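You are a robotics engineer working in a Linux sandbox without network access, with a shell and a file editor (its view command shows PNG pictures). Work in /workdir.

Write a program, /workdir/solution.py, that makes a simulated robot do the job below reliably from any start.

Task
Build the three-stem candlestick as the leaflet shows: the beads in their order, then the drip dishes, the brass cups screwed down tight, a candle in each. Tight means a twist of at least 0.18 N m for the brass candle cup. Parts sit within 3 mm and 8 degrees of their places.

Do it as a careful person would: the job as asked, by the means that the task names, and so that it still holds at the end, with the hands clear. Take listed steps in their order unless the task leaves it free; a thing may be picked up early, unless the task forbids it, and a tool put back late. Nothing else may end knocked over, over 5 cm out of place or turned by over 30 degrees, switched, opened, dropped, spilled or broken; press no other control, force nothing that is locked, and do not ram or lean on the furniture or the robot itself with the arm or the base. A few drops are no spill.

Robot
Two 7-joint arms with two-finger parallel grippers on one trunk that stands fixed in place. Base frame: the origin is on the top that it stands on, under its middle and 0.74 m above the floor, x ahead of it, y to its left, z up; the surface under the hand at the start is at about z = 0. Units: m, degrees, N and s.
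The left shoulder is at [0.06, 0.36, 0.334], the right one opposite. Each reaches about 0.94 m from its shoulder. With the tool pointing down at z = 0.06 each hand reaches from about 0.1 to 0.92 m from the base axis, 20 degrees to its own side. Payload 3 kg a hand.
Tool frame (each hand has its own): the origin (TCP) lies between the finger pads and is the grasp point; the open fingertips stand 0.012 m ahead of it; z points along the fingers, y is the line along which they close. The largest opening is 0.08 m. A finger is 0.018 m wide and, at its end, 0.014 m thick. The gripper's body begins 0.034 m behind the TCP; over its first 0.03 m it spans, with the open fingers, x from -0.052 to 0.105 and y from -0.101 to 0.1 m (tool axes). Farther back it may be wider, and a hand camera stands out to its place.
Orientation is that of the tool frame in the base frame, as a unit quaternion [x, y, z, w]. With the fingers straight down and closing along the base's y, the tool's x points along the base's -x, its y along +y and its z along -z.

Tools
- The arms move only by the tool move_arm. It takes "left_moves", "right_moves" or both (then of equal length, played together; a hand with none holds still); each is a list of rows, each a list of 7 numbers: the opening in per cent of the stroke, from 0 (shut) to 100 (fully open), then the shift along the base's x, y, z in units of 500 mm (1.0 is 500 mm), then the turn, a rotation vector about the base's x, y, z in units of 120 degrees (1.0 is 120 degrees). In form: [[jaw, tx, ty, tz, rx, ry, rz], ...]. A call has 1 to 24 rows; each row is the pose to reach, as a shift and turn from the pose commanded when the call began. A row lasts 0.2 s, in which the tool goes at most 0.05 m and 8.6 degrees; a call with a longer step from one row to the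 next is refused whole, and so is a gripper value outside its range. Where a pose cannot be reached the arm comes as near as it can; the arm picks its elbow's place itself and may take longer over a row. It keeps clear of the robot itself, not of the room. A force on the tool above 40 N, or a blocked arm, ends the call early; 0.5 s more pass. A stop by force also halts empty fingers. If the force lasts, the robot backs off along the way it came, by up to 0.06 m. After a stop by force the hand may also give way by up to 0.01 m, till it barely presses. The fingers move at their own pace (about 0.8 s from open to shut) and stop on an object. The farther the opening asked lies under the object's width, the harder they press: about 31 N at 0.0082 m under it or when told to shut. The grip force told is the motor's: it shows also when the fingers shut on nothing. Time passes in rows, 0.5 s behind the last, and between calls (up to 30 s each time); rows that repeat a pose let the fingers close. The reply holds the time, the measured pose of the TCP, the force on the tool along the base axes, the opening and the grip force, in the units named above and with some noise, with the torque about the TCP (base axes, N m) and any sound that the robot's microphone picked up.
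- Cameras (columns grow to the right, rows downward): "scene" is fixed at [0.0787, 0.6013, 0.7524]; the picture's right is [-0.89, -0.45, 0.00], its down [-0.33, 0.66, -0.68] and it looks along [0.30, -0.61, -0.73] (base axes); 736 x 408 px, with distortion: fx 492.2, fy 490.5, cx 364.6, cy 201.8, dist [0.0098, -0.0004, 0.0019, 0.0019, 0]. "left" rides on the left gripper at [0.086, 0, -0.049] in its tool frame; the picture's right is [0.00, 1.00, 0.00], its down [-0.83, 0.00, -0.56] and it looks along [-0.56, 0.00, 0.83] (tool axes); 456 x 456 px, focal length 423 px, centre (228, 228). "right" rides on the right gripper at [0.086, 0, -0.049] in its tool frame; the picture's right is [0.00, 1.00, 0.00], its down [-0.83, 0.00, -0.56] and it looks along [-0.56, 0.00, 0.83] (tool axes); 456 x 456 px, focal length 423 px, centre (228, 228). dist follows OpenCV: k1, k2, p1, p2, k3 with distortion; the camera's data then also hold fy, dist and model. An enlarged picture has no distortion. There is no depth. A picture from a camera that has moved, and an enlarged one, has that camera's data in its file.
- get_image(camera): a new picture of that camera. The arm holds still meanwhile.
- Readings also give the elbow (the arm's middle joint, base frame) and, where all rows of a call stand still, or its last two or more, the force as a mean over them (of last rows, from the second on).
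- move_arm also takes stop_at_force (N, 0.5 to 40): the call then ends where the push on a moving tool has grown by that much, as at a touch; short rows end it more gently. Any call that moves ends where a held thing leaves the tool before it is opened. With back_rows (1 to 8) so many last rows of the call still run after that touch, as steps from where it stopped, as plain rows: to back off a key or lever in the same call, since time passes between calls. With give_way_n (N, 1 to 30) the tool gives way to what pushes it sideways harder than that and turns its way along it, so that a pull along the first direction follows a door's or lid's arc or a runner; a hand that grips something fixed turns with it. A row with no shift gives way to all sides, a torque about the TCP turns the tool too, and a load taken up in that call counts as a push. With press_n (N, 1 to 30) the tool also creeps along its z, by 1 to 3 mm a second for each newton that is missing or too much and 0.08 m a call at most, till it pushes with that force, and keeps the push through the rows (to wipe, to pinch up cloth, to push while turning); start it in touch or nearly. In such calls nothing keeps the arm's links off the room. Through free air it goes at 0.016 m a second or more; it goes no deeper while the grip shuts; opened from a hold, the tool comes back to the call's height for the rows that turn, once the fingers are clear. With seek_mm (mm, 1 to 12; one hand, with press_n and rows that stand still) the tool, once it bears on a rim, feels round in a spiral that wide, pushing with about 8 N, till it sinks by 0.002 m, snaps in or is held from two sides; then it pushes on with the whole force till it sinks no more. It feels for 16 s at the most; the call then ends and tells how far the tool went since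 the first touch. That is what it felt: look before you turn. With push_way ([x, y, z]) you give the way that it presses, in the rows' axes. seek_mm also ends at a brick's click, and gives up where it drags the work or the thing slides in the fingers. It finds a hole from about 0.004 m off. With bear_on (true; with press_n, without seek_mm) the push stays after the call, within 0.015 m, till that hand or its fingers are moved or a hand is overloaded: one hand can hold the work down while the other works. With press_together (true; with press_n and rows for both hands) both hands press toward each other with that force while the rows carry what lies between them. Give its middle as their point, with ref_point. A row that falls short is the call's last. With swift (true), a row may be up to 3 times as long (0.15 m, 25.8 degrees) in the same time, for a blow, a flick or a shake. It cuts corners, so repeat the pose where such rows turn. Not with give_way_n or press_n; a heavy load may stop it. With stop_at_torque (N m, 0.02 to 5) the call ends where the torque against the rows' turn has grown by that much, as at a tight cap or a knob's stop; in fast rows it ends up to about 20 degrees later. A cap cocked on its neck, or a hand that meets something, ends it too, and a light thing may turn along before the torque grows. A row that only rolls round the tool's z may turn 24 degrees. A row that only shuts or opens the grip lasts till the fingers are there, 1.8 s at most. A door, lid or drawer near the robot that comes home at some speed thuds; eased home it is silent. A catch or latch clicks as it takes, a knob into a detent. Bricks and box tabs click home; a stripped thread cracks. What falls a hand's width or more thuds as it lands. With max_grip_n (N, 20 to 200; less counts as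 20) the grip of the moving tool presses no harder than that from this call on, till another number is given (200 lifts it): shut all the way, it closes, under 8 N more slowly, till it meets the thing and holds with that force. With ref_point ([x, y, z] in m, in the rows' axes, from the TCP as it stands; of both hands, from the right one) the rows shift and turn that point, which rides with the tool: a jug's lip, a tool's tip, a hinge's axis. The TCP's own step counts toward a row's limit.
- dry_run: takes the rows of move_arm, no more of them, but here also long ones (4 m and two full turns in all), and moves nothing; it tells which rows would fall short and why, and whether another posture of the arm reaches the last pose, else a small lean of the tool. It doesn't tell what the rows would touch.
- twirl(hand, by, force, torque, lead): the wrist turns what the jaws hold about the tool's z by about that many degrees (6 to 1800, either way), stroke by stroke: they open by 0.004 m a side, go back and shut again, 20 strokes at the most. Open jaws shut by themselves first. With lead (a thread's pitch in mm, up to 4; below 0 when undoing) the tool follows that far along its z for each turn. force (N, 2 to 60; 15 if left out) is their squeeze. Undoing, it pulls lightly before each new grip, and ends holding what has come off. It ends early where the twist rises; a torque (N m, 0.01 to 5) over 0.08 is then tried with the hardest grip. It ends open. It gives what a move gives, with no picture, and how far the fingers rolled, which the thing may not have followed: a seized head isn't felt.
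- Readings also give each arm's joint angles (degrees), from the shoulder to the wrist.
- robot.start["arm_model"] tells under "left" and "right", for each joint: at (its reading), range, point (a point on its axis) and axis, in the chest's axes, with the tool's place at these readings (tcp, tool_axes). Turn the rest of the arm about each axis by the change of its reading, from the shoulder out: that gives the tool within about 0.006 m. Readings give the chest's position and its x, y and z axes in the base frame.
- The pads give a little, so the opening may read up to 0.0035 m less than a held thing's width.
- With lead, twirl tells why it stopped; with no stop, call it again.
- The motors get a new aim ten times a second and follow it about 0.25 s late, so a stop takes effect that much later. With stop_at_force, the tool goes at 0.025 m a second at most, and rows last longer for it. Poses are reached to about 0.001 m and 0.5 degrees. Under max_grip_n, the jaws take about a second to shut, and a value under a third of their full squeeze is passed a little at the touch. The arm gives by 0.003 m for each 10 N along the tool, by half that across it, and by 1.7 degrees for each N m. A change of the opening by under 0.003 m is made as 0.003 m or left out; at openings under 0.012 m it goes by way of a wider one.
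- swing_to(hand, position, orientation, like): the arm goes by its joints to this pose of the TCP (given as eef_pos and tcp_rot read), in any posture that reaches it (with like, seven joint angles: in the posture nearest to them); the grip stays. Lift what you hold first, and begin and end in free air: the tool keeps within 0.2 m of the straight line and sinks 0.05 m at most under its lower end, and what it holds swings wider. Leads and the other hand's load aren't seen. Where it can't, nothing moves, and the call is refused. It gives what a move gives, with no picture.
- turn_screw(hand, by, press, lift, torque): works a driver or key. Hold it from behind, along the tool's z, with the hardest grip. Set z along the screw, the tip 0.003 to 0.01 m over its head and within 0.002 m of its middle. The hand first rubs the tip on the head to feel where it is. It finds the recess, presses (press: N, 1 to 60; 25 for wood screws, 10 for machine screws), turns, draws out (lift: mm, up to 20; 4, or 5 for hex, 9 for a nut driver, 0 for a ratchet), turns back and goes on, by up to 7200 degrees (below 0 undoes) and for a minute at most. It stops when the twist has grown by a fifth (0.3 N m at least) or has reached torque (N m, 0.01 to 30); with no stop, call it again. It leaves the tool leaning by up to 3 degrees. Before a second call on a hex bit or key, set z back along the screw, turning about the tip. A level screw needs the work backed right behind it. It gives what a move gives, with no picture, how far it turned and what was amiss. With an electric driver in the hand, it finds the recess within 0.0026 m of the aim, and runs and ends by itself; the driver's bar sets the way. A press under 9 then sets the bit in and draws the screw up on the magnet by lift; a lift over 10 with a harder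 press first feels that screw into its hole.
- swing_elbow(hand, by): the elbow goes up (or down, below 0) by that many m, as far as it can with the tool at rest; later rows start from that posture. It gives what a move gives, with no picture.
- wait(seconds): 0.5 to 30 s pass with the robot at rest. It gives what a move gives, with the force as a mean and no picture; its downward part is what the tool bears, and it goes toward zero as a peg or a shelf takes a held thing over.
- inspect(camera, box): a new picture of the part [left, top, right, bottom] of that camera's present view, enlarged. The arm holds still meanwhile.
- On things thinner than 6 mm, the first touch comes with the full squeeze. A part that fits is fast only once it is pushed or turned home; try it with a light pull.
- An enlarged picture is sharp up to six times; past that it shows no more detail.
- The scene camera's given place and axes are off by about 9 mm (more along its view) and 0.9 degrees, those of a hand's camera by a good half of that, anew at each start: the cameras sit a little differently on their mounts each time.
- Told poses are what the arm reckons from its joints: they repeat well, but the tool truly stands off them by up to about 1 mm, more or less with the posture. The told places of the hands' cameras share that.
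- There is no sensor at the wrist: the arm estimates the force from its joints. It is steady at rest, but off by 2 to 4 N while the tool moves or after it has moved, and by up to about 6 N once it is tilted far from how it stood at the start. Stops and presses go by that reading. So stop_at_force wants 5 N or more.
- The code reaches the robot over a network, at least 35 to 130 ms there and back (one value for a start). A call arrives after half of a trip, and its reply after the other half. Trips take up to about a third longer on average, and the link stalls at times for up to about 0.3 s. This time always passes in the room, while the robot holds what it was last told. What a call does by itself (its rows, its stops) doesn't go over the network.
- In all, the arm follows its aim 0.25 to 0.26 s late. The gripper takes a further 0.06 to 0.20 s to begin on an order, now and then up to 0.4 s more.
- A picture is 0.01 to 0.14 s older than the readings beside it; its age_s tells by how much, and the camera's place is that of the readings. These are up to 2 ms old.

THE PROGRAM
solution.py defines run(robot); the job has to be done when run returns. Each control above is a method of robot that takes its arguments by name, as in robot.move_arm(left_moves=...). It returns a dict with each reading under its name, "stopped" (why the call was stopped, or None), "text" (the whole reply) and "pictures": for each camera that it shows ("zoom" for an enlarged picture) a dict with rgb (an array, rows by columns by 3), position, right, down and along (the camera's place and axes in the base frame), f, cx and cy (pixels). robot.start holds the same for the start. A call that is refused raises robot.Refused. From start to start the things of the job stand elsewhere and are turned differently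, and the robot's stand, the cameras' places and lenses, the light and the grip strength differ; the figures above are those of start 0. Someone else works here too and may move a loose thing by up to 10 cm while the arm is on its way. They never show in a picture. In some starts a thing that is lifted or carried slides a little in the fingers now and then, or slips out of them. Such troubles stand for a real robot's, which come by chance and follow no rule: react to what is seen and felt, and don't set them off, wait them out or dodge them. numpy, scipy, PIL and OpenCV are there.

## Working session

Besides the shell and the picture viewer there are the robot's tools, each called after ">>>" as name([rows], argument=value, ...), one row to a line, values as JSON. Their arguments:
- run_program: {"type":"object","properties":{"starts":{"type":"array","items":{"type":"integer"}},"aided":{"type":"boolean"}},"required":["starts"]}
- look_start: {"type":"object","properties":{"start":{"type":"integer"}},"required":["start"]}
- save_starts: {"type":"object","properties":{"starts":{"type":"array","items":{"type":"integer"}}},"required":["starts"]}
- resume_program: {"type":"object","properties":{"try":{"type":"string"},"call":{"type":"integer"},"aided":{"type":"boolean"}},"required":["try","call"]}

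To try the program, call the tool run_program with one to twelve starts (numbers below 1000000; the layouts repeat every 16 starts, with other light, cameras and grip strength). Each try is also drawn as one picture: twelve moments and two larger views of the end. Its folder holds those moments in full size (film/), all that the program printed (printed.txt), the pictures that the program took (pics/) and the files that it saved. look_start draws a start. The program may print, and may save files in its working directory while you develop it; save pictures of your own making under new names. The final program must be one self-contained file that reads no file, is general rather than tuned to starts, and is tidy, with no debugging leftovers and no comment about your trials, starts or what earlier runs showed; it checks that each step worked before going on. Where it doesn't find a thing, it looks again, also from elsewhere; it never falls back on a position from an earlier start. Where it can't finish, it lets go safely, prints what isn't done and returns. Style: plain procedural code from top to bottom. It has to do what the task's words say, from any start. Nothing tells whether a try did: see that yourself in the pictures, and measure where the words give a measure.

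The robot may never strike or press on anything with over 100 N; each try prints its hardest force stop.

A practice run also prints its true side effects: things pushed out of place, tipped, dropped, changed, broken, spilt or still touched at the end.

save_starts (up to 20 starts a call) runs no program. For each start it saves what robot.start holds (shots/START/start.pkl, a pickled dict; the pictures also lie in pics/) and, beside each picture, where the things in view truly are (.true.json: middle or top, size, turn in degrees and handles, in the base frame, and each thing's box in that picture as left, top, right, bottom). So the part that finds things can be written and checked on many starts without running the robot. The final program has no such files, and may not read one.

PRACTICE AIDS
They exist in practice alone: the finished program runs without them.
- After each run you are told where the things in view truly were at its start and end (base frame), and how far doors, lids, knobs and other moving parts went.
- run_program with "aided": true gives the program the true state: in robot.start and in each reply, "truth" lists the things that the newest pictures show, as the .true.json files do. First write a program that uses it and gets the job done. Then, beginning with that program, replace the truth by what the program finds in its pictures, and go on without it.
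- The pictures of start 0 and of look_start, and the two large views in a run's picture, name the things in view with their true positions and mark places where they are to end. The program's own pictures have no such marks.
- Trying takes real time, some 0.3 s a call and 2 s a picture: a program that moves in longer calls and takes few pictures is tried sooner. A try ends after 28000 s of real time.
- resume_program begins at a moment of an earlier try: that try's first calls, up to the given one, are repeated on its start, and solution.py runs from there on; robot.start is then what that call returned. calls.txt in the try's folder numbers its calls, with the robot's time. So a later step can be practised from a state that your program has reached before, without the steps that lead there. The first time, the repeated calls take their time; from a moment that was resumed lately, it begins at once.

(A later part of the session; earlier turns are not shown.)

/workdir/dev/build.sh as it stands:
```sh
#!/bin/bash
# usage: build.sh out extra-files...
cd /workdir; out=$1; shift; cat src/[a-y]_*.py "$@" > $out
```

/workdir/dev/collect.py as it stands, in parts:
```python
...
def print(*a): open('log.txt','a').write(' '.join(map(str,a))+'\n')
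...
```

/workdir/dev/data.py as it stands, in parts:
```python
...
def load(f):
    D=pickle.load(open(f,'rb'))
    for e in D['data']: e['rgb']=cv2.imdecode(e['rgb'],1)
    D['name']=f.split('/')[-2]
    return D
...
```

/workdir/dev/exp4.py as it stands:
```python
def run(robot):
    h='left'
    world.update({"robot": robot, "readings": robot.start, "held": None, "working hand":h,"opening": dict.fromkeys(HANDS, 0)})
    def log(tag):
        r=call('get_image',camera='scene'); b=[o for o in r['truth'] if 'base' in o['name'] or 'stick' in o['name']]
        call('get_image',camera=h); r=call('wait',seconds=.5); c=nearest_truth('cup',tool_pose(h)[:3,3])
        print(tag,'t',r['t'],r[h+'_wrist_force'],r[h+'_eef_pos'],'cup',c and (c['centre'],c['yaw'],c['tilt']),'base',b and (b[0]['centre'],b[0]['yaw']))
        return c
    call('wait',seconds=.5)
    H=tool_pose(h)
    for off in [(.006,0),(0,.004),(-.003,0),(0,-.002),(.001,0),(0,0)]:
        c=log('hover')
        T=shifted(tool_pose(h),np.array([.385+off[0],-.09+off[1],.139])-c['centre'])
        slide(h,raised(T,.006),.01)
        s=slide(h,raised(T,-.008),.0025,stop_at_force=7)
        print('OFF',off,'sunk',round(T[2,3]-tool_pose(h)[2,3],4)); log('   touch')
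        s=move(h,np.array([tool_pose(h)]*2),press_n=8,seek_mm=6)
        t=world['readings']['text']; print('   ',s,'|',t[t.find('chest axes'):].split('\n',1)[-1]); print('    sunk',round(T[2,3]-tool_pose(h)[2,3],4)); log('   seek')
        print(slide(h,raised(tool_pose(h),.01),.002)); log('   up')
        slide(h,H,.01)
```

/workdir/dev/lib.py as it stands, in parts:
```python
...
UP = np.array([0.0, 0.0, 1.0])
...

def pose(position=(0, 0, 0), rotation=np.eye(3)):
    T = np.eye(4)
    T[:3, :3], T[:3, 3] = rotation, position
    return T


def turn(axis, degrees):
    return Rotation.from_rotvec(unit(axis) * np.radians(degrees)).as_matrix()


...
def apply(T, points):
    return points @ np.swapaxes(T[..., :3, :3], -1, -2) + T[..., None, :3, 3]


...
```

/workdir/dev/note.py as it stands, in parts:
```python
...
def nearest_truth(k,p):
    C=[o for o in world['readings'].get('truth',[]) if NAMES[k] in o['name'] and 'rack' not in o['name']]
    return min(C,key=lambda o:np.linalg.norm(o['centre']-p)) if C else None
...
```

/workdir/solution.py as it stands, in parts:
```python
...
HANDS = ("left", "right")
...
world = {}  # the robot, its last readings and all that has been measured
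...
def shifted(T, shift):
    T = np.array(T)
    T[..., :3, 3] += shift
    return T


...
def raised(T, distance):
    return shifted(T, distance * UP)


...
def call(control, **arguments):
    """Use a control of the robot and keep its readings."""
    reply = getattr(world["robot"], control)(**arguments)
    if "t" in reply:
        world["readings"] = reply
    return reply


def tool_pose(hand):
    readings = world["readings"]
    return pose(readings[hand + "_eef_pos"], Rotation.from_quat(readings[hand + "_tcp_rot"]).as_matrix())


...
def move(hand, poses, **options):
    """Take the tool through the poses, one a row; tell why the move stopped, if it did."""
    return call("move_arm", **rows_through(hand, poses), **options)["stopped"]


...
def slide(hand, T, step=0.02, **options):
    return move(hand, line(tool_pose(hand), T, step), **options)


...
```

```bash
cd /workdir && d=runs/$(ls -t runs | head -1); echo $d; cut -c1-420 $d/printed.txt
```

```text
runs/027_start0
hover t 931.6 [-0.5, -0.5, -1.1] [0.383, -0.0912, 0.1899] cup ([0.384, -0.091, 0.18], -61.0, 1) base ([0.385, 0.0, 0.076], -90.0)
OFF (0.006, 0) sunk -0.0008
   touch t 935.7 [0.6, -0.9, 1.6] [0.3894, -0.0903, 0.1497] cup ([0.391, -0.09, 0.139], -61.0, 1) base ([0.385, 0.0, 0.076], -90.0)
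    stopped in row 2 (left hand): it sank and bears again, or is held from two sides; the commanded pose is now the measured one | stopped in row 2 (left hand): it sank and bears again, or is held from two sides; the commanded pose is now the measured one
    sunk 0.0029
   seek t 946.5 [-0.5, -0.1, 0.5] [0.3837, -0.0898, 0.146] cup ([0.385, -0.09, 0.136], -62.0, 0) base ([0.385, 0.0, 0.076], -90.0)
None
   up t 949.5 [0.4, 0.3, -2.0] [0.3836, -0.0899, 0.1562] cup ([0.385, -0.09, 0.146], -62.0, 0) base ([0.385, 0.0, 0.076], -90.0)
hover t 952.1 [1.2, -1.8, -1.1] [0.3835, -0.0905, 0.1895] cup ([0.385, -0.091, 0.179], -62.0, 0) base ([0.385, 0.0, 0.076], -90.0)
OFF (0, 0.004) sunk -0.0005
   touch t 956.5 [-1.1, -1.2, 0.1] [0.3833, -0.0865, 0.15] cup ([0.385, -0.086, 0.139], -62.0, 0) base ([0.385, 0.0, 0.076], -90.0)
    stopped in row 2 (left hand): it sank and bears again, or is held from two sides; the commanded pose is now the measured one | stopped in row 2 (left hand): it sank and bears again, or is held from two sides; the commanded pose is now the measured one
    sunk 0.0033
   seek t 966.3 [-2.8, -1.4, 0.7] [0.3823, -0.089, 0.1462] cup ([0.384, -0.09, 0.136], -64.0, 0) base ([0.384, 0.0, 0.076], -90.0)
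None
   up t 969.3 [-0.1, 0.9, -12.5] [0.3823, -0.0874, 0.1511] cup ([0.384, -0.088, 0.139], -67.0, 1) base ([0.384, 0.001, 0.078], -90.0)
hover t 971.9 [0.6, -0.3, -0.4] [0.3836, -0.0926, 0.1933] cup ([0.383, -0.095, 0.136], -69.0, 0) base ([0.384, -0.005, 0.076], -90.0)
OFF (-0.003, 0) sunk 0.0083
   touch t 975.9 [-0.1, -0.6, 0.4] [0.3827, -0.0875, 0.1881] cup ([0.383, -0.095, 0.136], -69.0, 0) base ([0.384, -0.005, 0.076], -90.0)
    None | chest axes: [[1.0, 0.0, 0.0001], [0.0, 1.0, 0.0], [-0.0001, 0.0, 1.0]]
    sunk 0.0319
   seek t 995.5 [-1.7, -3.8, 7.0] [0.3776, -0.0862, 0.1643] cup ([0.383, -0.095, 0.136], -107.0, 0) base ([0.384, -0.005, 0.076], -90.0)
None
   up t 998.6 [-0.5, -1.2, 0.3] [0.3774, -0.0847, 0.1706] cup ([0.383, -0.095, 0.136], -107.0, 0) base ([0.384, -0.005, 0.076], -90.0)
hover t 1001.1 [-0.1, -0.8, -1.3] [0.383, -0.0912, 0.1898] cup ([0.383, -0.095, 0.136], -107.0, 0) base ([0.384, -0.005, 0.076], -90.0)
OFF (0, -0.002) sunk 0.0077
   touch t 1004.9 [0.8, 0.0, 0.7] [0.3844, -0.0884, 0.185] cup ([0.383, -0.095, 0.136], -107.0, 0) base ([0.384, -0.005, 0.076], -90.0)
    None | chest axes: [[1.0, 0.0, 0.0001], [0.0, 1.0, 0.0], [-0.0001, 0.0, 1.0]]
    sunk 0.0285
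   seek t 1024.5 [-1.0, -4.8, 8.5] [0.3791, -0.087, 0.1643] cup ([0.383, -0.095, 0.136], -175.0, 0) base ([0.384, -0.005, 0.076], -90.0)
None
   up t 1027.5 [-1.0, 0.0, -0.9] [0.3791, -0.085, 0.1718] cup ([0.383, -0.095, 0.136], -175.0, 0) base ([0.384, -0.005, 0.076], -90.0)
hover t 1029.8 [1.2, -2.0, -0.3] [0.3834, -0.0904, 0.1898] cup ([0.383, -0.095, 0.136], -175.0, 0) base ([0.384, -0.005, 0.076], -90.0)
OFF (0.001, 0) sunk 0.0072
   touch t 1033.8 [1.3, -1.7, 1.4] [0.3861, -0.0853, 0.1857] cup ([0.383, -0.095, 0.136], -175.0, 0) base ([0.384, -0.005, 0.076], -90.0)
    None | chest axes: [[1.0, 0.0, 0.0001], [0.0, 1.0, 0.0], [-0.0001, 0.0, 1.0]]
    sunk 0.0288
   seek t 1053.5 [-4.1, -0.9, 8.1] [0.388, -0.0798, 0.164] cup ([0.383, -0.095, 0.135], 131.0, 0) base ([0.384, -0.005, 0.076], -90.0)
None
   up t 1056.5 [-0.4, -0.9, -0.1] [0.3892, -0.0789, 0.1702] cup ([0.383, -0.095, 0.135], 130.0, 0) base ([0.384, -0.005, 0.076], -90.0)
hover t 1058.9 [-0.1, 0.1, -0.6] [0.3829, -0.0908, 0.19] cup ([0.383, -0.095, 0.135], 130.0, 0) base ([0.384, -0.005, 0.076], -90.0)
OFF (0, 0) sunk 0.0074
   touch t 1063.0 [-0.5, -0.8, -0.2] [0.3852, -0.0864, 0.1867] cup ([0.383, -0.095, 0.135], 130.0, 0) base ([0.384, -0.005, 0.076], -90.0)
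    None | chest axes: [[1.0, 0.0, 0.0001], [0.0, 1.0, 0.0], [-0.0001, 0.0, 1.0]]
    sunk 0.0303
   seek t 1082.7 [-4.3, -1.5, 9.6] [0.3861, -0.0798, 0.1637] cup ([0.383, -0.095, 0.135], 56.0, 0) base ([0.384, -0.005, 0.076], -90.0)
None
   up t 1085.7 [0.3, -1.1, -0.5] [0.3859, -0.0787, 0.1698] cup ([0.383, -0.095, 0.135], 56.0, 0) base ([0.384, -0.005, 0.076], -90.0)
```

```bash
cd /workdir
sed -i 's/for off in \[.*\]:/for off in [(0,0),(.0015,0),(0,-.0025),(-.002,.001),(.010,0)]:/; s/print(slide(h,raised(tool_pose(h),.01),.002)); log/roll(h,-30,10); print(slide(h,raised(tool_pose(h),.01),.002,stop_at_force=5)); log/' dev/exp4.py && dev/build.sh solution.py dev/note.py dev/exp4.py
```

```text
(no output)
```

>>> resume_program(try="025_start0", call=706, aided=true)

```text
start 0: the program ran to its end; ended at 1071 s after 91 calls; force stops 0; side effects: none; picture: runs/028_start0/film.png
truly, at the start (base frame, m): green barrel bead middle [0.434, 0.318, 0.029], turned -92.0 degrees; blue round bead middle [0.467, 0.07, 0.028], turned 14.0 degrees; drip dish middle [0.275, 0.049, 0.02], turned 88.0 degrees; purple spindle bead middle [0.361, 0.172, 0.028], turned 43.0 degrees; yellow drum bead middle [0.367, -0.29, 0.027], turned -1.0 degrees; orange disc bead middle [0.368, 0.26, 0.023], turned -157.0 degrees; drip dish middle [0.196, 0.159, 0.012], turned -102.0 degrees; green barrel bead middle [0.472, -0.106, 0.029], turned -157.0 degrees; blue round bead middle [0.489, 0.162, 0.028], turned 164.0 degrees; drip dish middle [0.246, -0.119, 0.02], turned -80.0 degrees; red candle middle [0.28, -0.175, 0.053], turned -90.0 degrees; red candle middle [0.28, -0.225, 0.053], turned -90.0 degrees; red candle middle [0.28, -0.275, 0.053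], turned -90.0 degrees; brass candle cup middle [0.293, 0.155, 0.026], turned 0.0 degrees; brass candle cup middle [0.278, 0.204, 0.026], turned -4.0 degrees; brass candle cup middle [0.189, 0.288, 0.014], turned 58.0 degrees
truly, at the end (base frame, m): green barrel bead middle [0.384, 0.088, 0.059], turned -122.0 degrees; blue round bead middle [0.385, -0.092, 0.092], turned 104.0 degrees; drip dish middle [0.386, 0.088, 0.116], turned 49.0 degrees; purple spindle bead middle [0.385, -0.002, 0.058], turned 43.0 degrees; yellow drum bead middle [0.385, -0.002, 0.089], turned 40.0 degrees; orange disc bead middle [0.385, -0.002, 0.115], turned -167.0 degrees; drip dish middle [0.385, -0.002, 0.134], turned 166.0 degrees; green barrel bead middle [0.384, -0.092, 0.059], turned 122.0 degrees; blue round bead middle [0.386, 0.088, 0.092], turned 31.0 degrees; drip dish middle [0.385, -0.092, 0.116], turned 70.0 degrees; red candle middle [0.28, -0.175, 0.053], turned -90.0 degrees; brass candle cup middle [0.446, 0.259, 0.026], turned 90.0 degrees; brass candle cup middle [0.384, -0.092, 0.135], turned 25.0 degrees; candlestick base middle [0.385, -0.002, 0.076], turned -90.0 degrees; candlestick board middle [0.355, 0.0, 0.014], turned -90.0 degrees; candlestick leaflet middle [0.629, 0.0, 0.133], turned -90.0 degrees
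[0.3866, -0.0884, 0.1813] cup ([0.385, -0.092, 0.136], -75.0, 0) base ([0.385, -0.002, 0.076], -90.0)
    None | chest axes: [[1.0, 0.0, 0.0001], [0.0, 1.0, 0.0], [-0.0001, 0.0, 1.0]]
    sunk 0.0239
   seek t 972.7 [-0.9, -4.1, 8.1] [0.3807, -0.0875, 0.1644] cup ([0.385, -0.092, 0.136], -171.0, 0) base ([0.385, -0.002, 0.076], -90.0)
None
   up t 976.9 [0.4, -1.8, -0.2] [0.382, -0.0845, 0.1714] cup ([0.385, -0.092, 0.136], -167.0, 0) base ([0.385, -0.002, 0.076], -90.0)
hover t 980.0 [-0.1, -1.1, -0.2] [0.3829, -0.0916, 0.1898] cup ([0.385, -0.092, 0.136], -167.0, 0) base ([0.385, -0.002, 0.076], -90.0)
OFF (0, -0.0025) sunk 0.0075
   touch t 983.8 [-0.5, -1.3, 0.9] [0.3833, -0.0924, 0.1854] cup ([0.385, -0.092, 0.136], -167.0, 0) base ([0.385, -0.002, 0.076], -90.0)
    None | chest axes: [[1.0, 0.0, 0.0001], [0.0, 1.0, 0.0], [-0.0001, 0.0, 1.0]]
    sunk 0.0285
   seek t 1003.4 [-0.4, -3.6, 7.0] [0.3796, -0.0882, 0.1643] cup ([0.385, -0.092, 0.135], 119.0, 0) base ([0.385, -0.002, 0.076], -90.0)
None
   up t 1007.7 [0.1, -1.0, -1.3] [0.3802, -0.0858, 0.1711] cup ([0.385, -0.092, 0.135], 123.0, 0) base ([0.385, -0.002, 0.076], -90.0)
hover t 1010.7 [-0.3, 0.6, -0.1] [0.3831, -0.0918, 0.1898] cup ([0.385, -0.092, 0.135], 123.0, 0) base ([0.385, -0.002, 0.076], -90.0)
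OFF (-0.002, 0.001) sunk 0.0081
   touch t 1014.7 [-0.1, -1.4, 1.0] [0.3813, -0.0881, 0.1858] cup ([0.385, -0.092, 0.135], 123.0, 0) base ([0.385, -0.002, 0.076], -90.0)
    None | chest axes: [[1.0, 0.0, 0.0001], [0.0, 1.0, 0.0], [-0.0001, 0.0, 1.0]]
    sunk 0.0299
   seek t 1034.3 [0.3, -4.0, 8.4] [0.377, -0.0839, 0.1639] cup ([0.384, -0.092, 0.135], 83.0, 0) base ([0.385, -0.002, 0.076], -90.0)
None
   up t 1038.5 [-0.3, 0.2, 0.0] [0.3761, -0.0819, 0.1706] cup ([0.384, -0.092, 0.135], 83.0, 0) base ([0.385, -0.002, 0.076], -90.0)
hover t 1041.6 [-0.1, -0.8, -1.5] [0.3829, -0.0912, 0.1895] cup ([0.384, -0.092, 0.135], 83.0, 0) base ([0.385, -0.002, 0.076], -90.0)
OFF (0.01, 0) sunk 0.0085
   touch t 1045.6 [0.4, -1.0, -0.1] [0.3936, -0.0891, 0.1851] cup ([0.384, -0.092, 0.135], 83.0, 0) base ([0.385, -0.002, 0.076], -90.0)
    None | chest axes: [[1.0, 0.0, 0.0001], [0.0, 1.0, 0.0], [-0.0001, 0.0, 1.0]]
    sunk 0.0296
   seek t 1065.2 [-1.3, -4.2, 9.3] [0.3872, -0.0869, 0.1638] cup ([0.384, -0.092, 0.135], 22.0, 0) base ([0.385, -0.002, 0.076], -90.0)
None
   up t 1069.5 [-0.3, -0.7, 0.3] [0.3884, -0.0842, 0.1696] cup ([0.384, -0.092, 0.135], 25.0, 0) base ([0.385, -0.002, 0.076], -90.0)
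```

```bash
cd /workdir && d=runs/$(ls -t runs | head -1); echo $d; cut -c1-220 $d/printed.txt
cat > dev/exp5.py <<'EOF'

def run(robot):
    h='right'
    world.update({"robot": robot, "readings": robot.start, "held": None, "working hand":h,"opening": dict.fromkeys(HANDS, 0)})
    def log(tag):
        r=call('get_image',camera='scene'); b=[o for o in r['truth'] if 'base' in o['name'] or 'stick' in o['name']]
        call('get_image',camera=h); r=call('wait',seconds=.5); c=nearest_truth('candle',tool_pose(h)[:3,3])
        print(tag,'t',r['t'],r[h+'_wrist_force'],r[h+'_eef_pos'],'candle',c and (c['centre'],c['yaw'],c['tilt']),'base',b and (b[0]['centre'],b[0]['yaw']))
        return c
    call('wait',seconds=.5)
    H=tool_pose(h)
    for off in [(0,0),(.002,0),(0,.003),(-.003,0),(0,-.005),(.005,0)]:
        c=log('hover')
        T=shifted(tool_pose(h),np.array([.3845+off[0],-.051+off[1],.207])-c['centre'])
        slide(h,raised(T,.006),.01)
        s=slide(h,raised(T,-.026),.0025,stop_at_force=7)
        print('OFF',off,'sunk',round(T[2,3]-tool_pose(h)[2,3],4)); log('   touch')
        if T[2,3]-tool_pose(h)[2,3]<.01:
            s=move(h,np.array([tool_pose(h)]*2),press_n=8,seek_mm=6,push_way=[0,0,-1])
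            print('   ',s); print('    sunk',round(T[2,3]-tool_pose(h)[2,3],4)); log('   seek')
        elif off==(0,0):
            s=move(h,np.array([tool_pose(h)]*15),press_n=18,push_way=[0,0,-1]); print('   ',s); print('    sunk',round(T[2,3]-tool_pose(h)[2,3],4)); log('   pressed')
        print(slide(h,raised(tool_pose(h),.03),.002,stop_at_force=6)); log('   up')
        slide(h,H,.01)
EOF
dev/build.sh solution.py dev/note.py dev/exp5.py
```

```text
runs/028_start0
hover t 931.6 [-0.5, -0.8, -1.3] [0.3827, -0.0913, 0.1899] cup ([0.384, -0.091, 0.18], -61.0, 1) base ([0.385, 0.0, 0.076], -90.0)
OFF (0, 0) sunk 0.0026
   touch t 936.0 [0.9, -0.1, 1.5] [0.384, -0.0902, 0.1463] cup ([0.385, -0.09, 0.136], -61.0, 0) base ([0.385, 0.0, 0.076], -90.0)
    stopped in row 2 (left hand): it sank and bears again, or is held from two sides; the commanded pose is now the measured one | stopped in row 2 (left hand): it sank and bears again, or is held from two sides; the com
    sunk 0.0021
   seek t 942.9 [-3.5, -0.2, 0.3] [0.3854, -0.0903, 0.1468] cup ([0.386, -0.09, 0.136], -62.0, 1) base ([0.386, 0.0, 0.077], -90.0)
stopped in row 3 (left hand): the force on the tool changed by as much as was asked; the commanded pose now lies on the row's line, as far along as the tool got
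   up t 946.6 [-2.6, -1.4, 1.2] [0.3857, -0.0909, 0.1465] cup ([0.387, -0.09, 0.136], -58.0, 0) base ([0.386, 0.0, 0.076], -89.0)
hover t 949.6 [-0.2, -0.8, -1.3] [0.3844, -0.0903, 0.1854] cup ([0.385, -0.092, 0.136], -75.0, 0) base ([0.385, -0.002, 0.076], -90.0)
OFF (0.0015, 0) sunk 0.0072
   touch t 953.4 [-1.3, -0.6, 0.6] [0.3866, -0.0884, 0.1813] cup ([0.385, -0.092, 0.136], -75.0, 0) base ([0.385, -0.002, 0.076], -90.0)
    None | chest axes: [[1.0, 0.0, 0.0001], [0.0, 1.0, 0.0], [-0.0001, 0.0, 1.0]]
    sunk 0.0239
   seek t 972.7 [-0.9, -4.1, 8.1] [0.3807, -0.0875, 0.1644] cup ([0.385, -0.092, 0.136], -171.0, 0) base ([0.385, -0.002, 0.076], -90.0)
None
   up t 976.9 [0.4, -1.8, -0.2] [0.382, -0.0845, 0.1714] cup ([0.385, -0.092, 0.136], -167.0, 0) base ([0.385, -0.002, 0.076], -90.0)
hover t 980.0 [-0.1, -1.1, -0.2] [0.3829, -0.0916, 0.1898] cup ([0.385, -0.092, 0.136], -167.0, 0) base ([0.385, -0.002, 0.076], -90.0)
OFF (0, -0.0025) sunk 0.0075
   touch t 983.8 [-0.5, -1.3, 0.9] [0.3833, -0.0924, 0.1854] cup ([0.385, -0.092, 0.136], -167.0, 0) base ([0.385, -0.002, 0.076], -90.0)
    None | chest axes: [[1.0, 0.0, 0.0001], [0.0, 1.0, 0.0], [-0.0001, 0.0, 1.0]]
    sunk 0.0285
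   seek t 1003.4 [-0.4, -3.6, 7.0] [0.3796, -0.0882, 0.1643] cup ([0.385, -0.092, 0.135], 119.0, 0) base ([0.385, -0.002, 0.076], -90.0)
None
   up t 1007.7 [0.1, -1.0, -1.3] [0.3802, -0.0858, 0.1711] cup ([0.385, -0.092, 0.135], 123.0, 0) base ([0.385, -0.002, 0.076], -90.0)
hover t 1010.7 [-0.3, 0.6, -0.1] [0.3831, -0.0918, 0.1898] cup ([0.385, -0.092, 0.135], 123.0, 0) base ([0.385, -0.002, 0.076], -90.0)
OFF (-0.002, 0.001) sunk 0.0081
   touch t 1014.7 [-0.1, -1.4, 1.0] [0.3813, -0.0881, 0.1858] cup ([0.385, -0.092, 0.135], 123.0, 0) base ([0.385, -0.002, 0.076], -90.0)
    None | chest axes: [[1.0, 0.0, 0.0001], [0.0, 1.0, 0.0], [-0.0001, 0.0, 1.0]]
    sunk 0.0299
   seek t 1034.3 [0.3, -4.0, 8.4] [0.377, -0.0839, 0.1639] cup ([0.384, -0.092, 0.135], 83.0, 0) base ([0.385, -0.002, 0.076], -90.0)
None
   up t 1038.5 [-0.3, 0.2, 0.0] [0.3761, -0.0819, 0.1706] cup ([0.384, -0.092, 0.135], 83.0, 0) base ([0.385, -0.002, 0.076], -90.0)
hover t 1041.6 [-0.1, -0.8, -1.5] [0.3829, -0.0912, 0.1895] cup ([0.384, -0.092, 0.135], 83.0, 0) base ([0.385, -0.002, 0.076], -90.0)
OFF (0.01, 0) sunk 0.0085
   touch t 1045.6 [0.4, -1.0, -0.1] [0.3936, -0.0891, 0.1851] cup ([0.384, -0.092, 0.135], 83.0, 0) base ([0.385, -0.002, 0.076], -90.0)
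    None | chest axes: [[1.0, 0.0, 0.0001], [0.0, 1.0, 0.0], [-0.0001, 0.0, 1.0]]
    sunk 0.0296
   seek t 1065.2 [-1.3, -4.2, 9.3] [0.3872, -0.0869, 0.1638] cup ([0.384, -0.092, 0.135], 22.0, 0) base ([0.385, -0.002, 0.076], -90.0)
None
   up t 1069.5 [-0.3, -0.7, 0.3] [0.3884, -0.0842, 0.1696] cup ([0.384, -0.092, 0.135], 25.0, 0) base ([0.385, -0.002, 0.076], -90.0)
```

>>> resume_program(try="025_start1", call=966, aided=true)

```text
start 1: the program ran to its end; ended at 1599 s after 99 calls; force stops 0; side effects: candle taper is still touched; picture: runs/029_start1/film.png
truly, at the start (base frame, m): green barrel bead middle [0.438, 0.246, 0.029], turned 26.0 degrees; blue round bead middle [0.483, -0.094, 0.028], turned -102.0 degrees; drip dish middle [0.222, 0.067, 0.02], turned -174.0 degrees; purple spindle bead middle [0.392, 0.132, 0.028], turned -95.0 degrees; yellow drum bead middle [0.352, -0.355, 0.027], turned 81.0 degrees; orange disc bead middle [0.375, 0.22, 0.023], turned -90.0 degrees; drip dish middle [0.27, -0.05, 0.02], turned -90.0 degrees; green barrel bead middle [0.376, -0.243, 0.029], turned 7.0 degrees; blue round bead middle [0.485, 0.054, 0.028], turned -79.0 degrees; drip dish middle [0.217, -0.157, 0.02], turned 162.0 degrees; red candle middle [0.28, -0.225, 0.053], turned -90.0 degrees; red candle middle [0.28, -0.275, 0.053], turned -90.0 degrees; red candle middle [0.28, -0.325, 0.053], turned -90.0 degrees; brass candle cup middle [0.171, 0.13, 0.014], turned 68.0 degrees; brass candle cup middle [0.281, 0.195, 0.026], turned -138.0 degrees; brass candle cup middle [0.23, 0.202, 0.026], turned 178.0 degrees
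truly, at the end (base frame, m): green barrel bead middle [0.384, 0.038, 0.059], turned 25.0 degrees; drip dish middle [0.384, 0.038, 0.116], turned -114.0 degrees; purple spindle bead middle [0.384, -0.052, 0.058], turned -115.0 degrees; orange disc bead middle [0.384, -0.052, 0.115], turned -81.0 degrees; drip dish middle [0.384, -0.141, 0.116], turned 179.0 degrees; green barrel bead middle [0.383, -0.142, 0.059], turned 26.0 degrees; drip dish middle [0.384, -0.052, 0.134], turned -178.0 degrees; red candle middle [0.384, -0.142, 0.169], turned -110.0 degrees; red candle middle [0.385, 0.038, 0.169], turned -102.0 degrees; red candle middle [0.385, -0.052, 0.252], turned -54.0 degrees; brass candle cup middle [0.384, -0.141, 0.131], turned 112.0 degrees; brass candle cup middle [0.385, 0.039, 0.131], turned 19.0 degrees; brass candle cup middle [0.384, -0.051, 0.149], turned -141.0 degrees; candlestick base middle [0.384, -0.051, 0.076], turned -90.0 degrees; candlestick board middle [0.355, -0.05, 0.014], turned -90.0 degrees; candlestick leaflet middle [0.654, -0.026, 0.133], turned -90.0 degrees
8 [-2.5, -2.9, 4.1] [0.3878, -0.0444, 0.2263] candle ([0.385, -0.047, 0.207], -51.0, 1) base ([0.384, -0.051, 0.076], -90.0)
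    stopped in row 2 (right hand): it sank and bears again, or is held from two sides; the commanded pose is now the measured one
    sunk 0.02
   seek t 1506.4 [-0.9, -2.6, 3.1] [0.388, -0.0469, 0.2064] candle ([0.385, -0.05, 0.187], -52.0, 2) base ([0.384, -0.051, 0.076], -90.0)
None
   up t 1511.1 [-0.3, -3.5, 0.2] [0.3881, -0.0467, 0.2357] candle ([0.385, -0.05, 0.216], -52.0, 2) base ([0.384, -0.051, 0.076], -90.0)
hover t 1513.9 [-1.6, -2.4, 3.0] [0.3872, -0.0493, 0.267] candle ([0.385, -0.052, 0.247], -52.0, 1) base ([0.384, -0.051, 0.076], -90.0)
OFF (-0.003, 0) sunk 0.001
   touch t 1518.1 [-2.1, -3.3, 5.0] [0.3842, -0.0478, 0.226] candle ([0.382, -0.051, 0.207], -52.0, 2) base ([0.384, -0.051, 0.076], -90.0)
    None
    sunk 0.0023
   seek t 1536.5 [1.8, -2.2, 8.9] [0.3837, -0.054, 0.2247] candle ([0.381, -0.058, 0.207], -52.0, 3) base ([0.384, -0.051, 0.076], -90.0)
None
   up t 1541.4 [-1.1, -2.1, 0.0] [0.3816, -0.0543, 0.251] candle ([0.379, -0.058, 0.233], -52.0, 3) base ([0.384, -0.051, 0.076], -90.0)
hover t 1543.6 [-1.3, -1.0, 0.7] [0.3878, -0.049, 0.2669] candle ([0.385, -0.052, 0.249], -53.0, 3) base ([0.384, -0.051, 0.076], -90.0)
OFF (0, -0.005) sunk 0.0
   touch t 1547.7 [-1.6, -2.8, 3.9] [0.3873, -0.0524, 0.225] candle ([0.384, -0.056, 0.207], -53.0, 3) base ([0.384, -0.051, 0.076], -90.0)
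    None
    sunk 0.0015
   seek t 1566.1 [-1.4, -3.3, 10.4] [0.3893, -0.0601, 0.2234] candle ([0.387, -0.063, 0.207], -55.0, 1) base ([0.384, -0.051, 0.076], -90.0)
None
   up t 1570.8 [-0.7, -2.1, -0.3] [0.3887, -0.0607, 0.2497] candle ([0.386, -0.064, 0.233], -55.0, 1) base ([0.384, -0.051, 0.076], -90.0)
hover t 1573.1 [-0.9, -3.6, 2.1] [0.3876, -0.0488, 0.2667] candle ([0.385, -0.052, 0.25], -54.0, 1) base ([0.384, -0.051, 0.076], -90.0)
OFF (0.005, 0) sunk 0.0003
   touch t 1577.3 [0.7, -4.4, 5.0] [0.3922, -0.048, 0.2234] candle ([0.39, -0.051, 0.207], -54.0, 1) base ([0.384, -0.051, 0.076], -90.0)
    stopped in row 2 (right hand): it sank and bears again, or is held from two sides; the commanded pose is now the measured one
    sunk 0.0212
   seek t 1592.5 [-0.9, -3.8, 5.4] [0.3871, -0.0473, 0.2025] candle ([0.385, -0.05, 0.187], -54.0, 2) base ([0.384, -0.051, 0.076], -90.0)
None
   up t 1597.2 [-0.1, -2.2, -0.5] [0.3872, -0.0471, 0.2321] candle ([0.385, -0.05, 0.217], -54.0, 2) base ([0.384, -0.051, 0.076], -90.0)
```

```bash
cd /workdir && d=runs/$(ls -t runs | head -1); echo $d; cut -c1-220 $d/printed.txt
```

```text
runs/029_start1
hover t 1464.9 [0.6, -3.2, 1.5] [0.3872, -0.0491, 0.2665] candle ([0.385, -0.052, 0.247], -50.0, 0) base ([0.384, -0.051, 0.076], -90.0)
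OFF (0, 0) sunk 0.0202
   touch t 1470.5 [-1.4, -4.3, 5.3] [0.3867, -0.0478, 0.2063] candle ([0.385, -0.051, 0.187], -50.0, 0) base ([0.384, -0.051, 0.076], -90.0)
    None
    sunk 0.0204
   pressed t 1475.3 [-2.3, -6.2, 16.1] [0.387, -0.0474, 0.2061] candle ([0.385, -0.051, 0.187], -51.0, 1) base ([0.384, -0.051, 0.076], -90.0)
None
   up t 1480.1 [-0.5, -0.9, 1.9] [0.3867, -0.0483, 0.232] candle ([0.384, -0.051, 0.212], -51.0, 1) base ([0.384, -0.051, 0.076], -90.0)
hover t 1482.6 [0.4, -2.1, 0.4] [0.3872, -0.049, 0.2664] candle ([0.385, -0.052, 0.247], -51.0, 1) base ([0.384, -0.051, 0.076], -90.0)
OFF (0.002, 0) sunk 0.0198
   touch t 1488.3 [-0.9, -2.3, 1.7] [0.3878, -0.0481, 0.2066] candle ([0.385, -0.051, 0.187], -51.0, 2) base ([0.384, -0.051, 0.076], -90.0)
None
   up t 1493.1 [1.3, -4.4, 1.6] [0.3887, -0.0488, 0.2363] candle ([0.386, -0.052, 0.217], -51.0, 2) base ([0.384, -0.051, 0.076], -90.0)
hover t 1495.7 [-1.7, -3.1, 1.7] [0.3867, -0.0492, 0.2664] candle ([0.384, -0.052, 0.247], -51.0, 2) base ([0.384, -0.051, 0.076], -90.0)
OFF (0, 0.003) sunk 0.0001
   touch t 1499.8 [-2.5, -2.9, 4.1] [0.3878, -0.0444, 0.2263] candle ([0.385, -0.047, 0.207], -51.0, 1) base ([0.384, -0.051, 0.076], -90.0)
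    stopped in row 2 (right hand): it sank and bears again, or is held from two sides; the commanded pose is now the measured one
    sunk 0.02
   seek t 1506.4 [-0.9, -2.6, 3.1] [0.388, -0.0469, 0.2064] candle ([0.385, -0.05, 0.187], -52.0, 2) base ([0.384, -0.051, 0.076], -90.0)
None
   up t 1511.1 [-0.3, -3.5, 0.2] [0.3881, -0.0467, 0.2357] candle ([0.385, -0.05, 0.216], -52.0, 2) base ([0.384, -0.051, 0.076], -90.0)
hover t 1513.9 [-1.6, -2.4, 3.0] [0.3872, -0.0493, 0.267] candle ([0.385, -0.052, 0.247], -52.0, 1) base ([0.384, -0.051, 0.076], -90.0)
OFF (-0.003, 0) sunk 0.001
   touch t 1518.1 [-2.1, -3.3, 5.0] [0.3842, -0.0478, 0.226] candle ([0.382, -0.051, 0.207], -52.0, 2) base ([0.384, -0.051, 0.076], -90.0)
    None
    sunk 0.0023
   seek t 1536.5 [1.8, -2.2, 8.9] [0.3837, -0.054, 0.2247] candle ([0.381, -0.058, 0.207], -52.0, 3) base ([0.384, -0.051, 0.076], -90.0)
None
   up t 1541.4 [-1.1, -2.1, 0.0] [0.3816, -0.0543, 0.251] candle ([0.379, -0.058, 0.233], -52.0, 3) base ([0.384, -0.051, 0.076], -90.0)
hover t 1543.6 [-1.3, -1.0, 0.7] [0.3878, -0.049, 0.2669] candle ([0.385, -0.052, 0.249], -53.0, 3) base ([0.384, -0.051, 0.076], -90.0)
OFF (0, -0.005) sunk 0.0
   touch t 1547.7 [-1.6, -2.8, 3.9] [0.3873, -0.0524, 0.225] candle ([0.384, -0.056, 0.207], -53.0, 3) base ([0.384, -0.051, 0.076], -90.0)
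    None
    sunk 0.0015
   seek t 1566.1 [-1.4, -3.3, 10.4] [0.3893, -0.0601, 0.2234] candle ([0.387, -0.063, 0.207], -55.0, 1) base ([0.384, -0.051, 0.076], -90.0)
None
   up t 1570.8 [-0.7, -2.1, -0.3] [0.3887, -0.0607, 0.2497] candle ([0.386, -0.064, 0.233], -55.0, 1) base ([0.384, -0.051, 0.076], -90.0)
hover t 1573.1 [-0.9, -3.6, 2.1] [0.3876, -0.0488, 0.2667] candle ([0.385, -0.052, 0.25], -54.0, 1) base ([0.384, -0.051, 0.076], -90.0)
OFF (0.005, 0) sunk 0.0003
   touch t 1577.3 [0.7, -4.4, 5.0] [0.3922, -0.048, 0.2234] candle ([0.39, -0.051, 0.207], -54.0, 1) base ([0.384, -0.051, 0.076], -90.0)
    stopped in row 2 (right hand): it sank and bears again, or is held from two sides; the commanded pose is now the measured one
    sunk 0.0212
   seek t 1592.5 [-0.9, -3.8, 5.4] [0.3871, -0.0473, 0.2025] candle ([0.385, -0.05, 0.187], -54.0, 2) base ([0.384, -0.051, 0.076], -90.0)
None
   up t 1597.2 [-0.1, -2.2, -0.5] [0.3872, -0.0471, 0.2321] candle ([0.385, -0.05, 0.217], -54.0, 2) base ([0.384, -0.051, 0.076], -90.0)
```

```bash
cd /workdir
ls runs/025_start1/film runs/029_start1/film; python3 - <<'EOF'
import cv2,glob,numpy as np
fs=sorted(glob.glob('/workdir/runs/025_start1/film/*.png'))[6:]+sorted(glob.glob('/workdir/runs/029_start1/film/*.png'))[:2]
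ims=[cv2.putText(cv2.imread(f)[0:260,300:660].copy(),f[-13:],(5,250),0,.6,(0,255,255),2) for f in fs]
cv2.imwrite('/workdir/view/a.png',np.vstack([np.hstack(ims[:4]),np.hstack(ims[4:8])]))
EOF
```

```text
runs/025_start1/film:
00_0s.png
01_34s.png
02_96s.png
03_145s.png
04_207s.png
05_319s.png
06_444s.png
07_680s.png
08_853s.png
09_1004s.png
10_1249s.png
11_1476s.png

runs/029_start1/film:
00_0s.png
01_80s.png
02_231s.png
03_444s.png
04_808s.png
05_1126s.png
06_1479s.png
07_1505s.png
08_1535s.png
09_1547s.png
10_1576s.png
11_1599s.png
```

View /workdir/view/a.png

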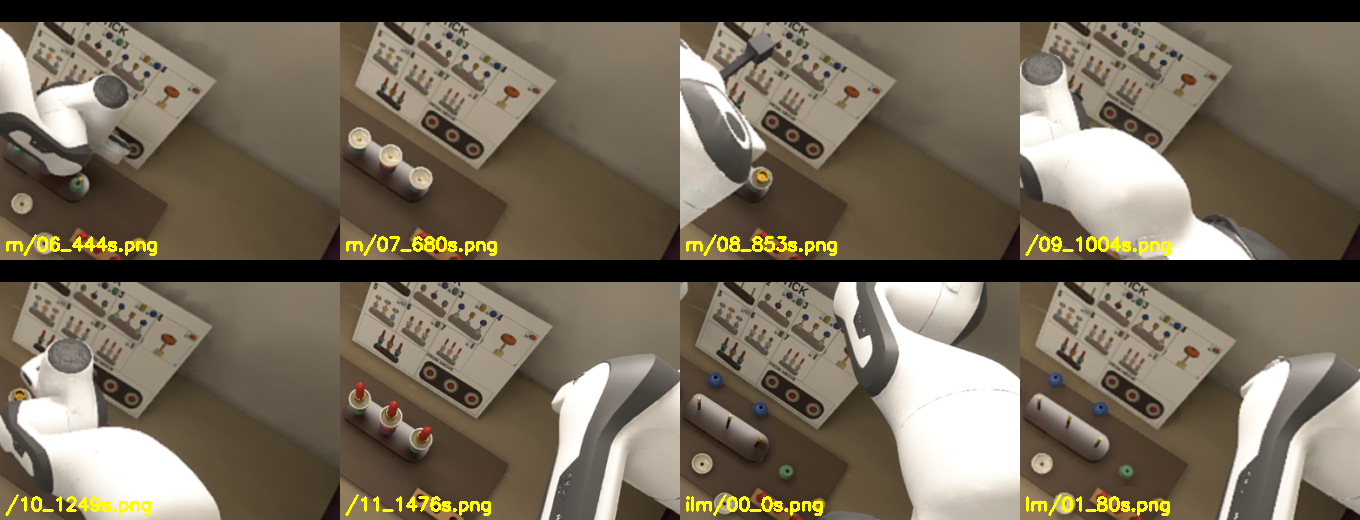

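```bash
cd /workdir && awk '$2>850 && $2<1008' runs/025_start1/calls.txt | tr '\n' ';' ; echo; ls runs/025_start1/pics | tail -5; ls runs/025_start1/pics | wc -l; grep -v candidate runs/025_start1/printed.txt | awk -F'[][]' '$2>850 && $2<1008' | cut -c1-160
```

```text
625 850.7 s wait;626 850.8 s get_image;627 850.9 s inspect;628 852.8 s swing_to;629 853.8 s wait;630 853.9 s get_image;631 854.0 s inspect;632 854.2 s inspect;633 854.3 s inspect;634 856.1 s move_arm;635 859.8 s swing_to;636 860.8 s move_arm;637 861.9 s wait;638 861.9 s get_image;639 862.0 s inspect;640 863.1 s move_arm;641 866.0 s move_arm;642 867.0 s move_arm;643 867.1 s get_image;644 868.7 s move_arm;645 870.6 s swing_to;646 872.1 s move_arm;647 873.5 s move_arm;648 876.2 s swing_to;649 877.2 s wait;650 877.3 s get_image;651 877.4 s inspect;652 877.6 s inspect;653 877.8 s inspect;654 879.0 s swing_to;655 880.0 s wait;656 880.1 s get_image;657 882.0 s swing_to;658 883.1 s wait;659 883.1 s get_image;660 885.7 s swing_to;661 886.8 s wait;662 886.8 s get_image;663 888.5 s move_arm;664 890.1 s move_arm;665 891.2 s wait;666 891.4 s get_image;667 893.9 s swing_to;668 895.0 s wait;669 895.0 s get_image;670 902.1 s swing_to;671 903.2 s wait;672 903.2 s get_image;673 903.3 s inspect;674 909.9 s swing_to;675 910.9 s wait;676 911.0 s get_image;677 911.0 s inspect;678 914.3 s swing_to;679 917.5 s move_arm;680 920.7 s move_arm;681 924.0 s swing_to;682 925.1 s wait;683 925.1 s get_image;684 925.2 s inspect;685 928.4 s swing_to;686 929.4 s wait;687 929.5 s get_image;688 929.5 s inspect;689 931.6 s move_arm;690 935.8 s swing_to;691 939.6 s swing_to;692 940.9 s swing_to;693 941.6 s move_arm;694 942.7 s wait;695 942.8 s get_image;696 942.8 s inspect;697 943.7 s move_arm;698 946.7 s move_arm;699 947.7 s move_arm;700 947.7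 s get_image;701 949.4 s move_arm;702 952.5 s swing_to;703 955.2 s swing_to;704 956.0 s move_arm;705 957.0 s wait;706 957.1 s get_image;707 959.2 s move_arm;708 961.9 s move_arm;709 963.0 s move_arm;710 964.3 s move_arm;711 967.1 s swing_to;712 970.3 s move_arm;713 973.5 s move_arm;714 976.5 s swing_to;715 977.5 s wait;716 977.6 s get_image;717 977.7 s inspect;718 981.8 s swing_to;719 982.9 s wait;720 983.0 s get_image;721 983.0 s inspect;722 985.2 s move_arm;723 989.3 s swing_to;724 990.0 s move_arm;725 991.1 s wait;726 991.1 s get_image;727 991.2 s inspect;728 992.1 s move_arm;729 995.0 s move_arm;730 996.0 s move_arm;731 996.0 s get_image;732 997.5 s move_arm;733 1000.3 s swing_to;734 1001.1 s move_arm;735 1002.1 s wait;736 1002.2 s get_image;737 1002.4 s inspect;738 1003.8 s move_arm;739 1005.5 s move_arm;
989_right.png
995_right.json
995_right.png
996_zoom.json
996_zoom.png
714
   [851] seated cup [0.1, -0.2, -0.4] 0.4492 0.5178
   [851]      off truth [0.4, 0.1, -0.4] true tilt 0
   [854] crown 0 cup [0.9, -0.7, 0.0] 0.7018
   [854] crown 2 tip [1.2, -0.6, -0.0] 0.9438
   [854] crown 1 tip [0.2, -0.1, 0.0] 0.6641
   [854] plan cup [0.2813, 0.195, 0.0254] [0.7687, 0.6396, 0.0] right -42.0 1.833 None
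   [862] last look cup [0.9, -1.9, -0.0] 0.4323 0.3979
   [862]      off truth [0.2, 0.1, -0.6] true tilt 90
   [867] grip 0.0274 [0.5, 0.2, 0.7]
   [867] in hand cup [-1.7, 0.0, 1.1] 5.347 0.3587
   [867]      truth in hand [0.1, -0.1, -0.9] tilt 90 expected 90.1993
   [877] crown 0 cup [-0.8, -0.6, 0.0] 0.7048
   [877] crown 2 tip [-0.8, -0.5, -0.0] 0.9245
   [877] crown 1 tip [0.1, 0.2, 0.0] 0.7584
   [903] end -0.4606 0.46219998598098755 0.02449999935925007
   [903]      off truth [0.9, -0.1, -0.6] true tilt 90
   [903] study right cup [0.3979, 0.1379, 0.0254] [0.9613, 0.2756, -0.0] 0.7109 False
   [911] end -0.4618 0.43639999628067017 0.03280000016093254
   [911] end 0.5618 0.08389999717473984 0.3262999951839447
   [911]      off truth [0.7, -0.3, -0.6] true tilt 90
   [911] study right cup [0.3977, 0.1377, 0.0254] [0.9649, 0.2626, 0.0] 0.741 True
   [925]      off truth [0.1676, -0.1092, -0.0897] true tilt 0
   [925] study left dish [0.5536, -0.2492, 0.0263] [-0.4258, -0.87, 0.2487] 0.2196 False
   [929]      off truth [0.1674, -0.1065, -0.0892] true tilt 0
   [929] study left dish [0.5534, -0.2465, 0.0268] [-0.3709, -0.9174, 0.144] 0.0549 False
   [929] plan cup [0.3977, 0.1377, 0.0254] [0.9649, 0.2626, 0.0] left 58.0 0.9651 None
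   [943] last look cup [-0.7, -0.6, 0.0] 2.7835 0.7328
   [943]      off truth [-0.0, -0.9, -0.6] true tilt 90
   [948] grip 0.0277 [-0.5, 0.5, 0.2]
   [948] in hand cup [1.1, 0.0, -1.1] 0.3545 1.0295
   [948]      truth in hand [0.2, -0.4, -0.7] tilt 90 expected 90.2901
   [957] in hand cup [0.8, -0.0, -1.0] 0.5782 1.0674
   [957]      truth in hand [0.1, 0.1, -0.9] tilt 2 expected 1.9736
   [962] set down None [0.6, 0.8, -0.4]
   [978] end 0.8517 0.06210000067949295 0.6834999918937683
   [978]      off truth [-0.1, 0.1, 0.0] true tilt 0
   [978] study right cup [0.4529, 0.2311, 0.029] [0.0, 0.0, 1.0] 0.6045 False
   [983] end 0.8322 0.061900001019239426 0.6590999960899353
   [983] end 0.8281 0.07180000096559525 0.45339998602867126
   [983]      off truth [-0.1, -0.4, 0.0] true tilt 0
   [983] study right cup [0.4529, 0.2306, 0.029] [0.0, 0.0, 1.0] 0.6391 True
   [983] plan cup [0.4529, 0.2306, 0.029] [0.0, 0.0, 1.0] right 0.0 2.0217 2
   [991] last look cup [-0.4, 0.8, 0.0] 0.3168 0.694
   [991]      off truth [-0.5, 0.4, 0.0] true tilt 0
   [996] grip 0.0277 [-0.1, -0.1, -0.4]
   [996] in hand cup [0.1, -0.0, 0.8] 0.9273 0.5072
   [996]      truth in hand [0.6, 0.5, 0.4] tilt 0 expected 0.1621
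   [1002] in hand cup [0.3, 0.0, 0.9] 1.0523 0.5075
   [1002]      truth in hand [0.2, -0.3, 0.5] tilt 0 expected 0.1146
   [1002] crown 2 tip [0.2, 0.2, -0.0] 0.8212
   [1006] put on cup 0.0026 0.008 stopped in row 6 (right hand): the force on the tool changed by as much as was asked; the commanded pose now lies on the row's
   [1006]      truth [0.386, 0.04, 0.136] 38.0 0
```

```bash
cd /workdir && ls runs/025_start1/pics | grep -v zoom | grep png | awk -F_ '$1>=640 && $1<=760' | sort -n | tr '\n' ' '; python3 - <<'EOF'
import cv2,glob,numpy as np,json,os
exec(open('/workdir/dev/lib.py').read())
fs=[f for f in glob.glob('/workdir/runs/025_start1/pics/*.png') if 'zoom' not in f and 650<=int(os.path.basename(f).split('_')[0])<=760]
fs.sort(key=lambda f:int(os.path.basename(f).split('_')[0]))
ims=[]
L=pose((.636,-.047,0),turn(UP,-2))
for f in fs:
    j=json.load(open(f[:-4]+'.json')); im=cv2.imread(f)
    R=np.array([j['right'],j['down'],j['along']])
    for x in (-.085,):
      for y in np.linspace(-.21,.21,15):
        p=R@(apply(L,np.array([[x,y,0.]]))[0]-j['position'])
        if p[2]>0: cv2.circle(im,(int(228+423*p[0]/p[2]),int(228+423*p[1]/p[2])),3,(0,0,255),-1)
    print(os.path.basename(f),j['position'],j['along'])
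    ims.append(cv2.resize(cv2.putText(im,os.path.basename(f),(5,25),0,.8,(0,255,255),2),(304,304)))
ims=ims[:20]
while len(ims)%5: ims.append(ims[0]*0)
cv2.imwrite('/workdir/view/a.png',np.vstack([np.hstack(ims[i:i+5]) for i in range(0,len(ims),5)]))
EOF
```

```text
640_right.png 644_right.png 650_right.png 655_right.png 661_right.png 672_right.png 676_right.png 681_right.png 689_right.png 694_right.png 701_right.png 707_right.png 710_right.png 713_right.png 717_right.png 720_right.png 724_right.png 728_right.png 735_left.png 739_left.png 747_left.png 752_left.png 759_left.png 650_right.png [0.4128, 0.1446, 0.1292] [0.0005, 0.5596, -0.8287]
655_right.png [0.4131, 0.1452, 0.0889] [-0.0038, 0.5622, -0.8271]
661_right.png [0.4671, -0.169, 0.2393] [-0.5292, 0.1932, -0.8262]
672_right.png [0.3027, -0.1599, 0.2306] [0.5402, 0.1343, -0.8307]
676_right.png [0.4443, -0.241, 0.3052] [-0.2819, 0.4854, -0.8276]
681_right.png [0.3859, -0.0499, 0.5504] [-0.0035, 0.0016, -1.0]
689_right.png [0.2962, 0.206, 0.1526] [-0.1838, -0.1525, -0.9711]
694_right.png [0.2733, 0.1856, 0.1257] [-0.1842, -0.1548, -0.9706]
701_right.png [0.3865, -0.0499, 0.5506] [0.0085, -0.0003, -1.0]
707_right.png [0.3805, 0.0002, 0.5305] [0.0035, 0.0033, -1.0]
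710_right.png [0.4001, -0.2601, 0.5307] [0.0073, -0.0009, -1.0]
713_right.png [0.1513, -0.1701, 0.5305] [0.0037, 0.0054, -1.0]
717_right.png [0.1501, 0.1694, 0.5302] [0.0111, 0.0003, -1.0]
720_right.png [0.4009, 0.2602, 0.531] [0.0019, -0.0036, -1.0]
724_right.png [0.2873, 0.1782, 0.2005] [0.5322, -0.192, -0.8246]
728_right.png [0.5086, 0.1784, 0.1994] [-0.5299, -0.195, -0.8253]
735_left.png [0.4571, -0.1712, 0.2015] [0.4333, -0.3602, -0.8262]
739_left.png [0.4936, -0.3518, 0.2011] [0.2835, 0.4896, -0.8246]
747_left.png [0.5205, 0.1704, 0.0598] [-0.8793, -0.2408, -0.4108]
752_left.png [0.4988, 0.164, 0.0252] [-0.8845, -0.2394, -0.4004]
759_left.png [0.4801, 0.2522, 0.1573] [-0.3331, -0.2787, -0.9007]
```

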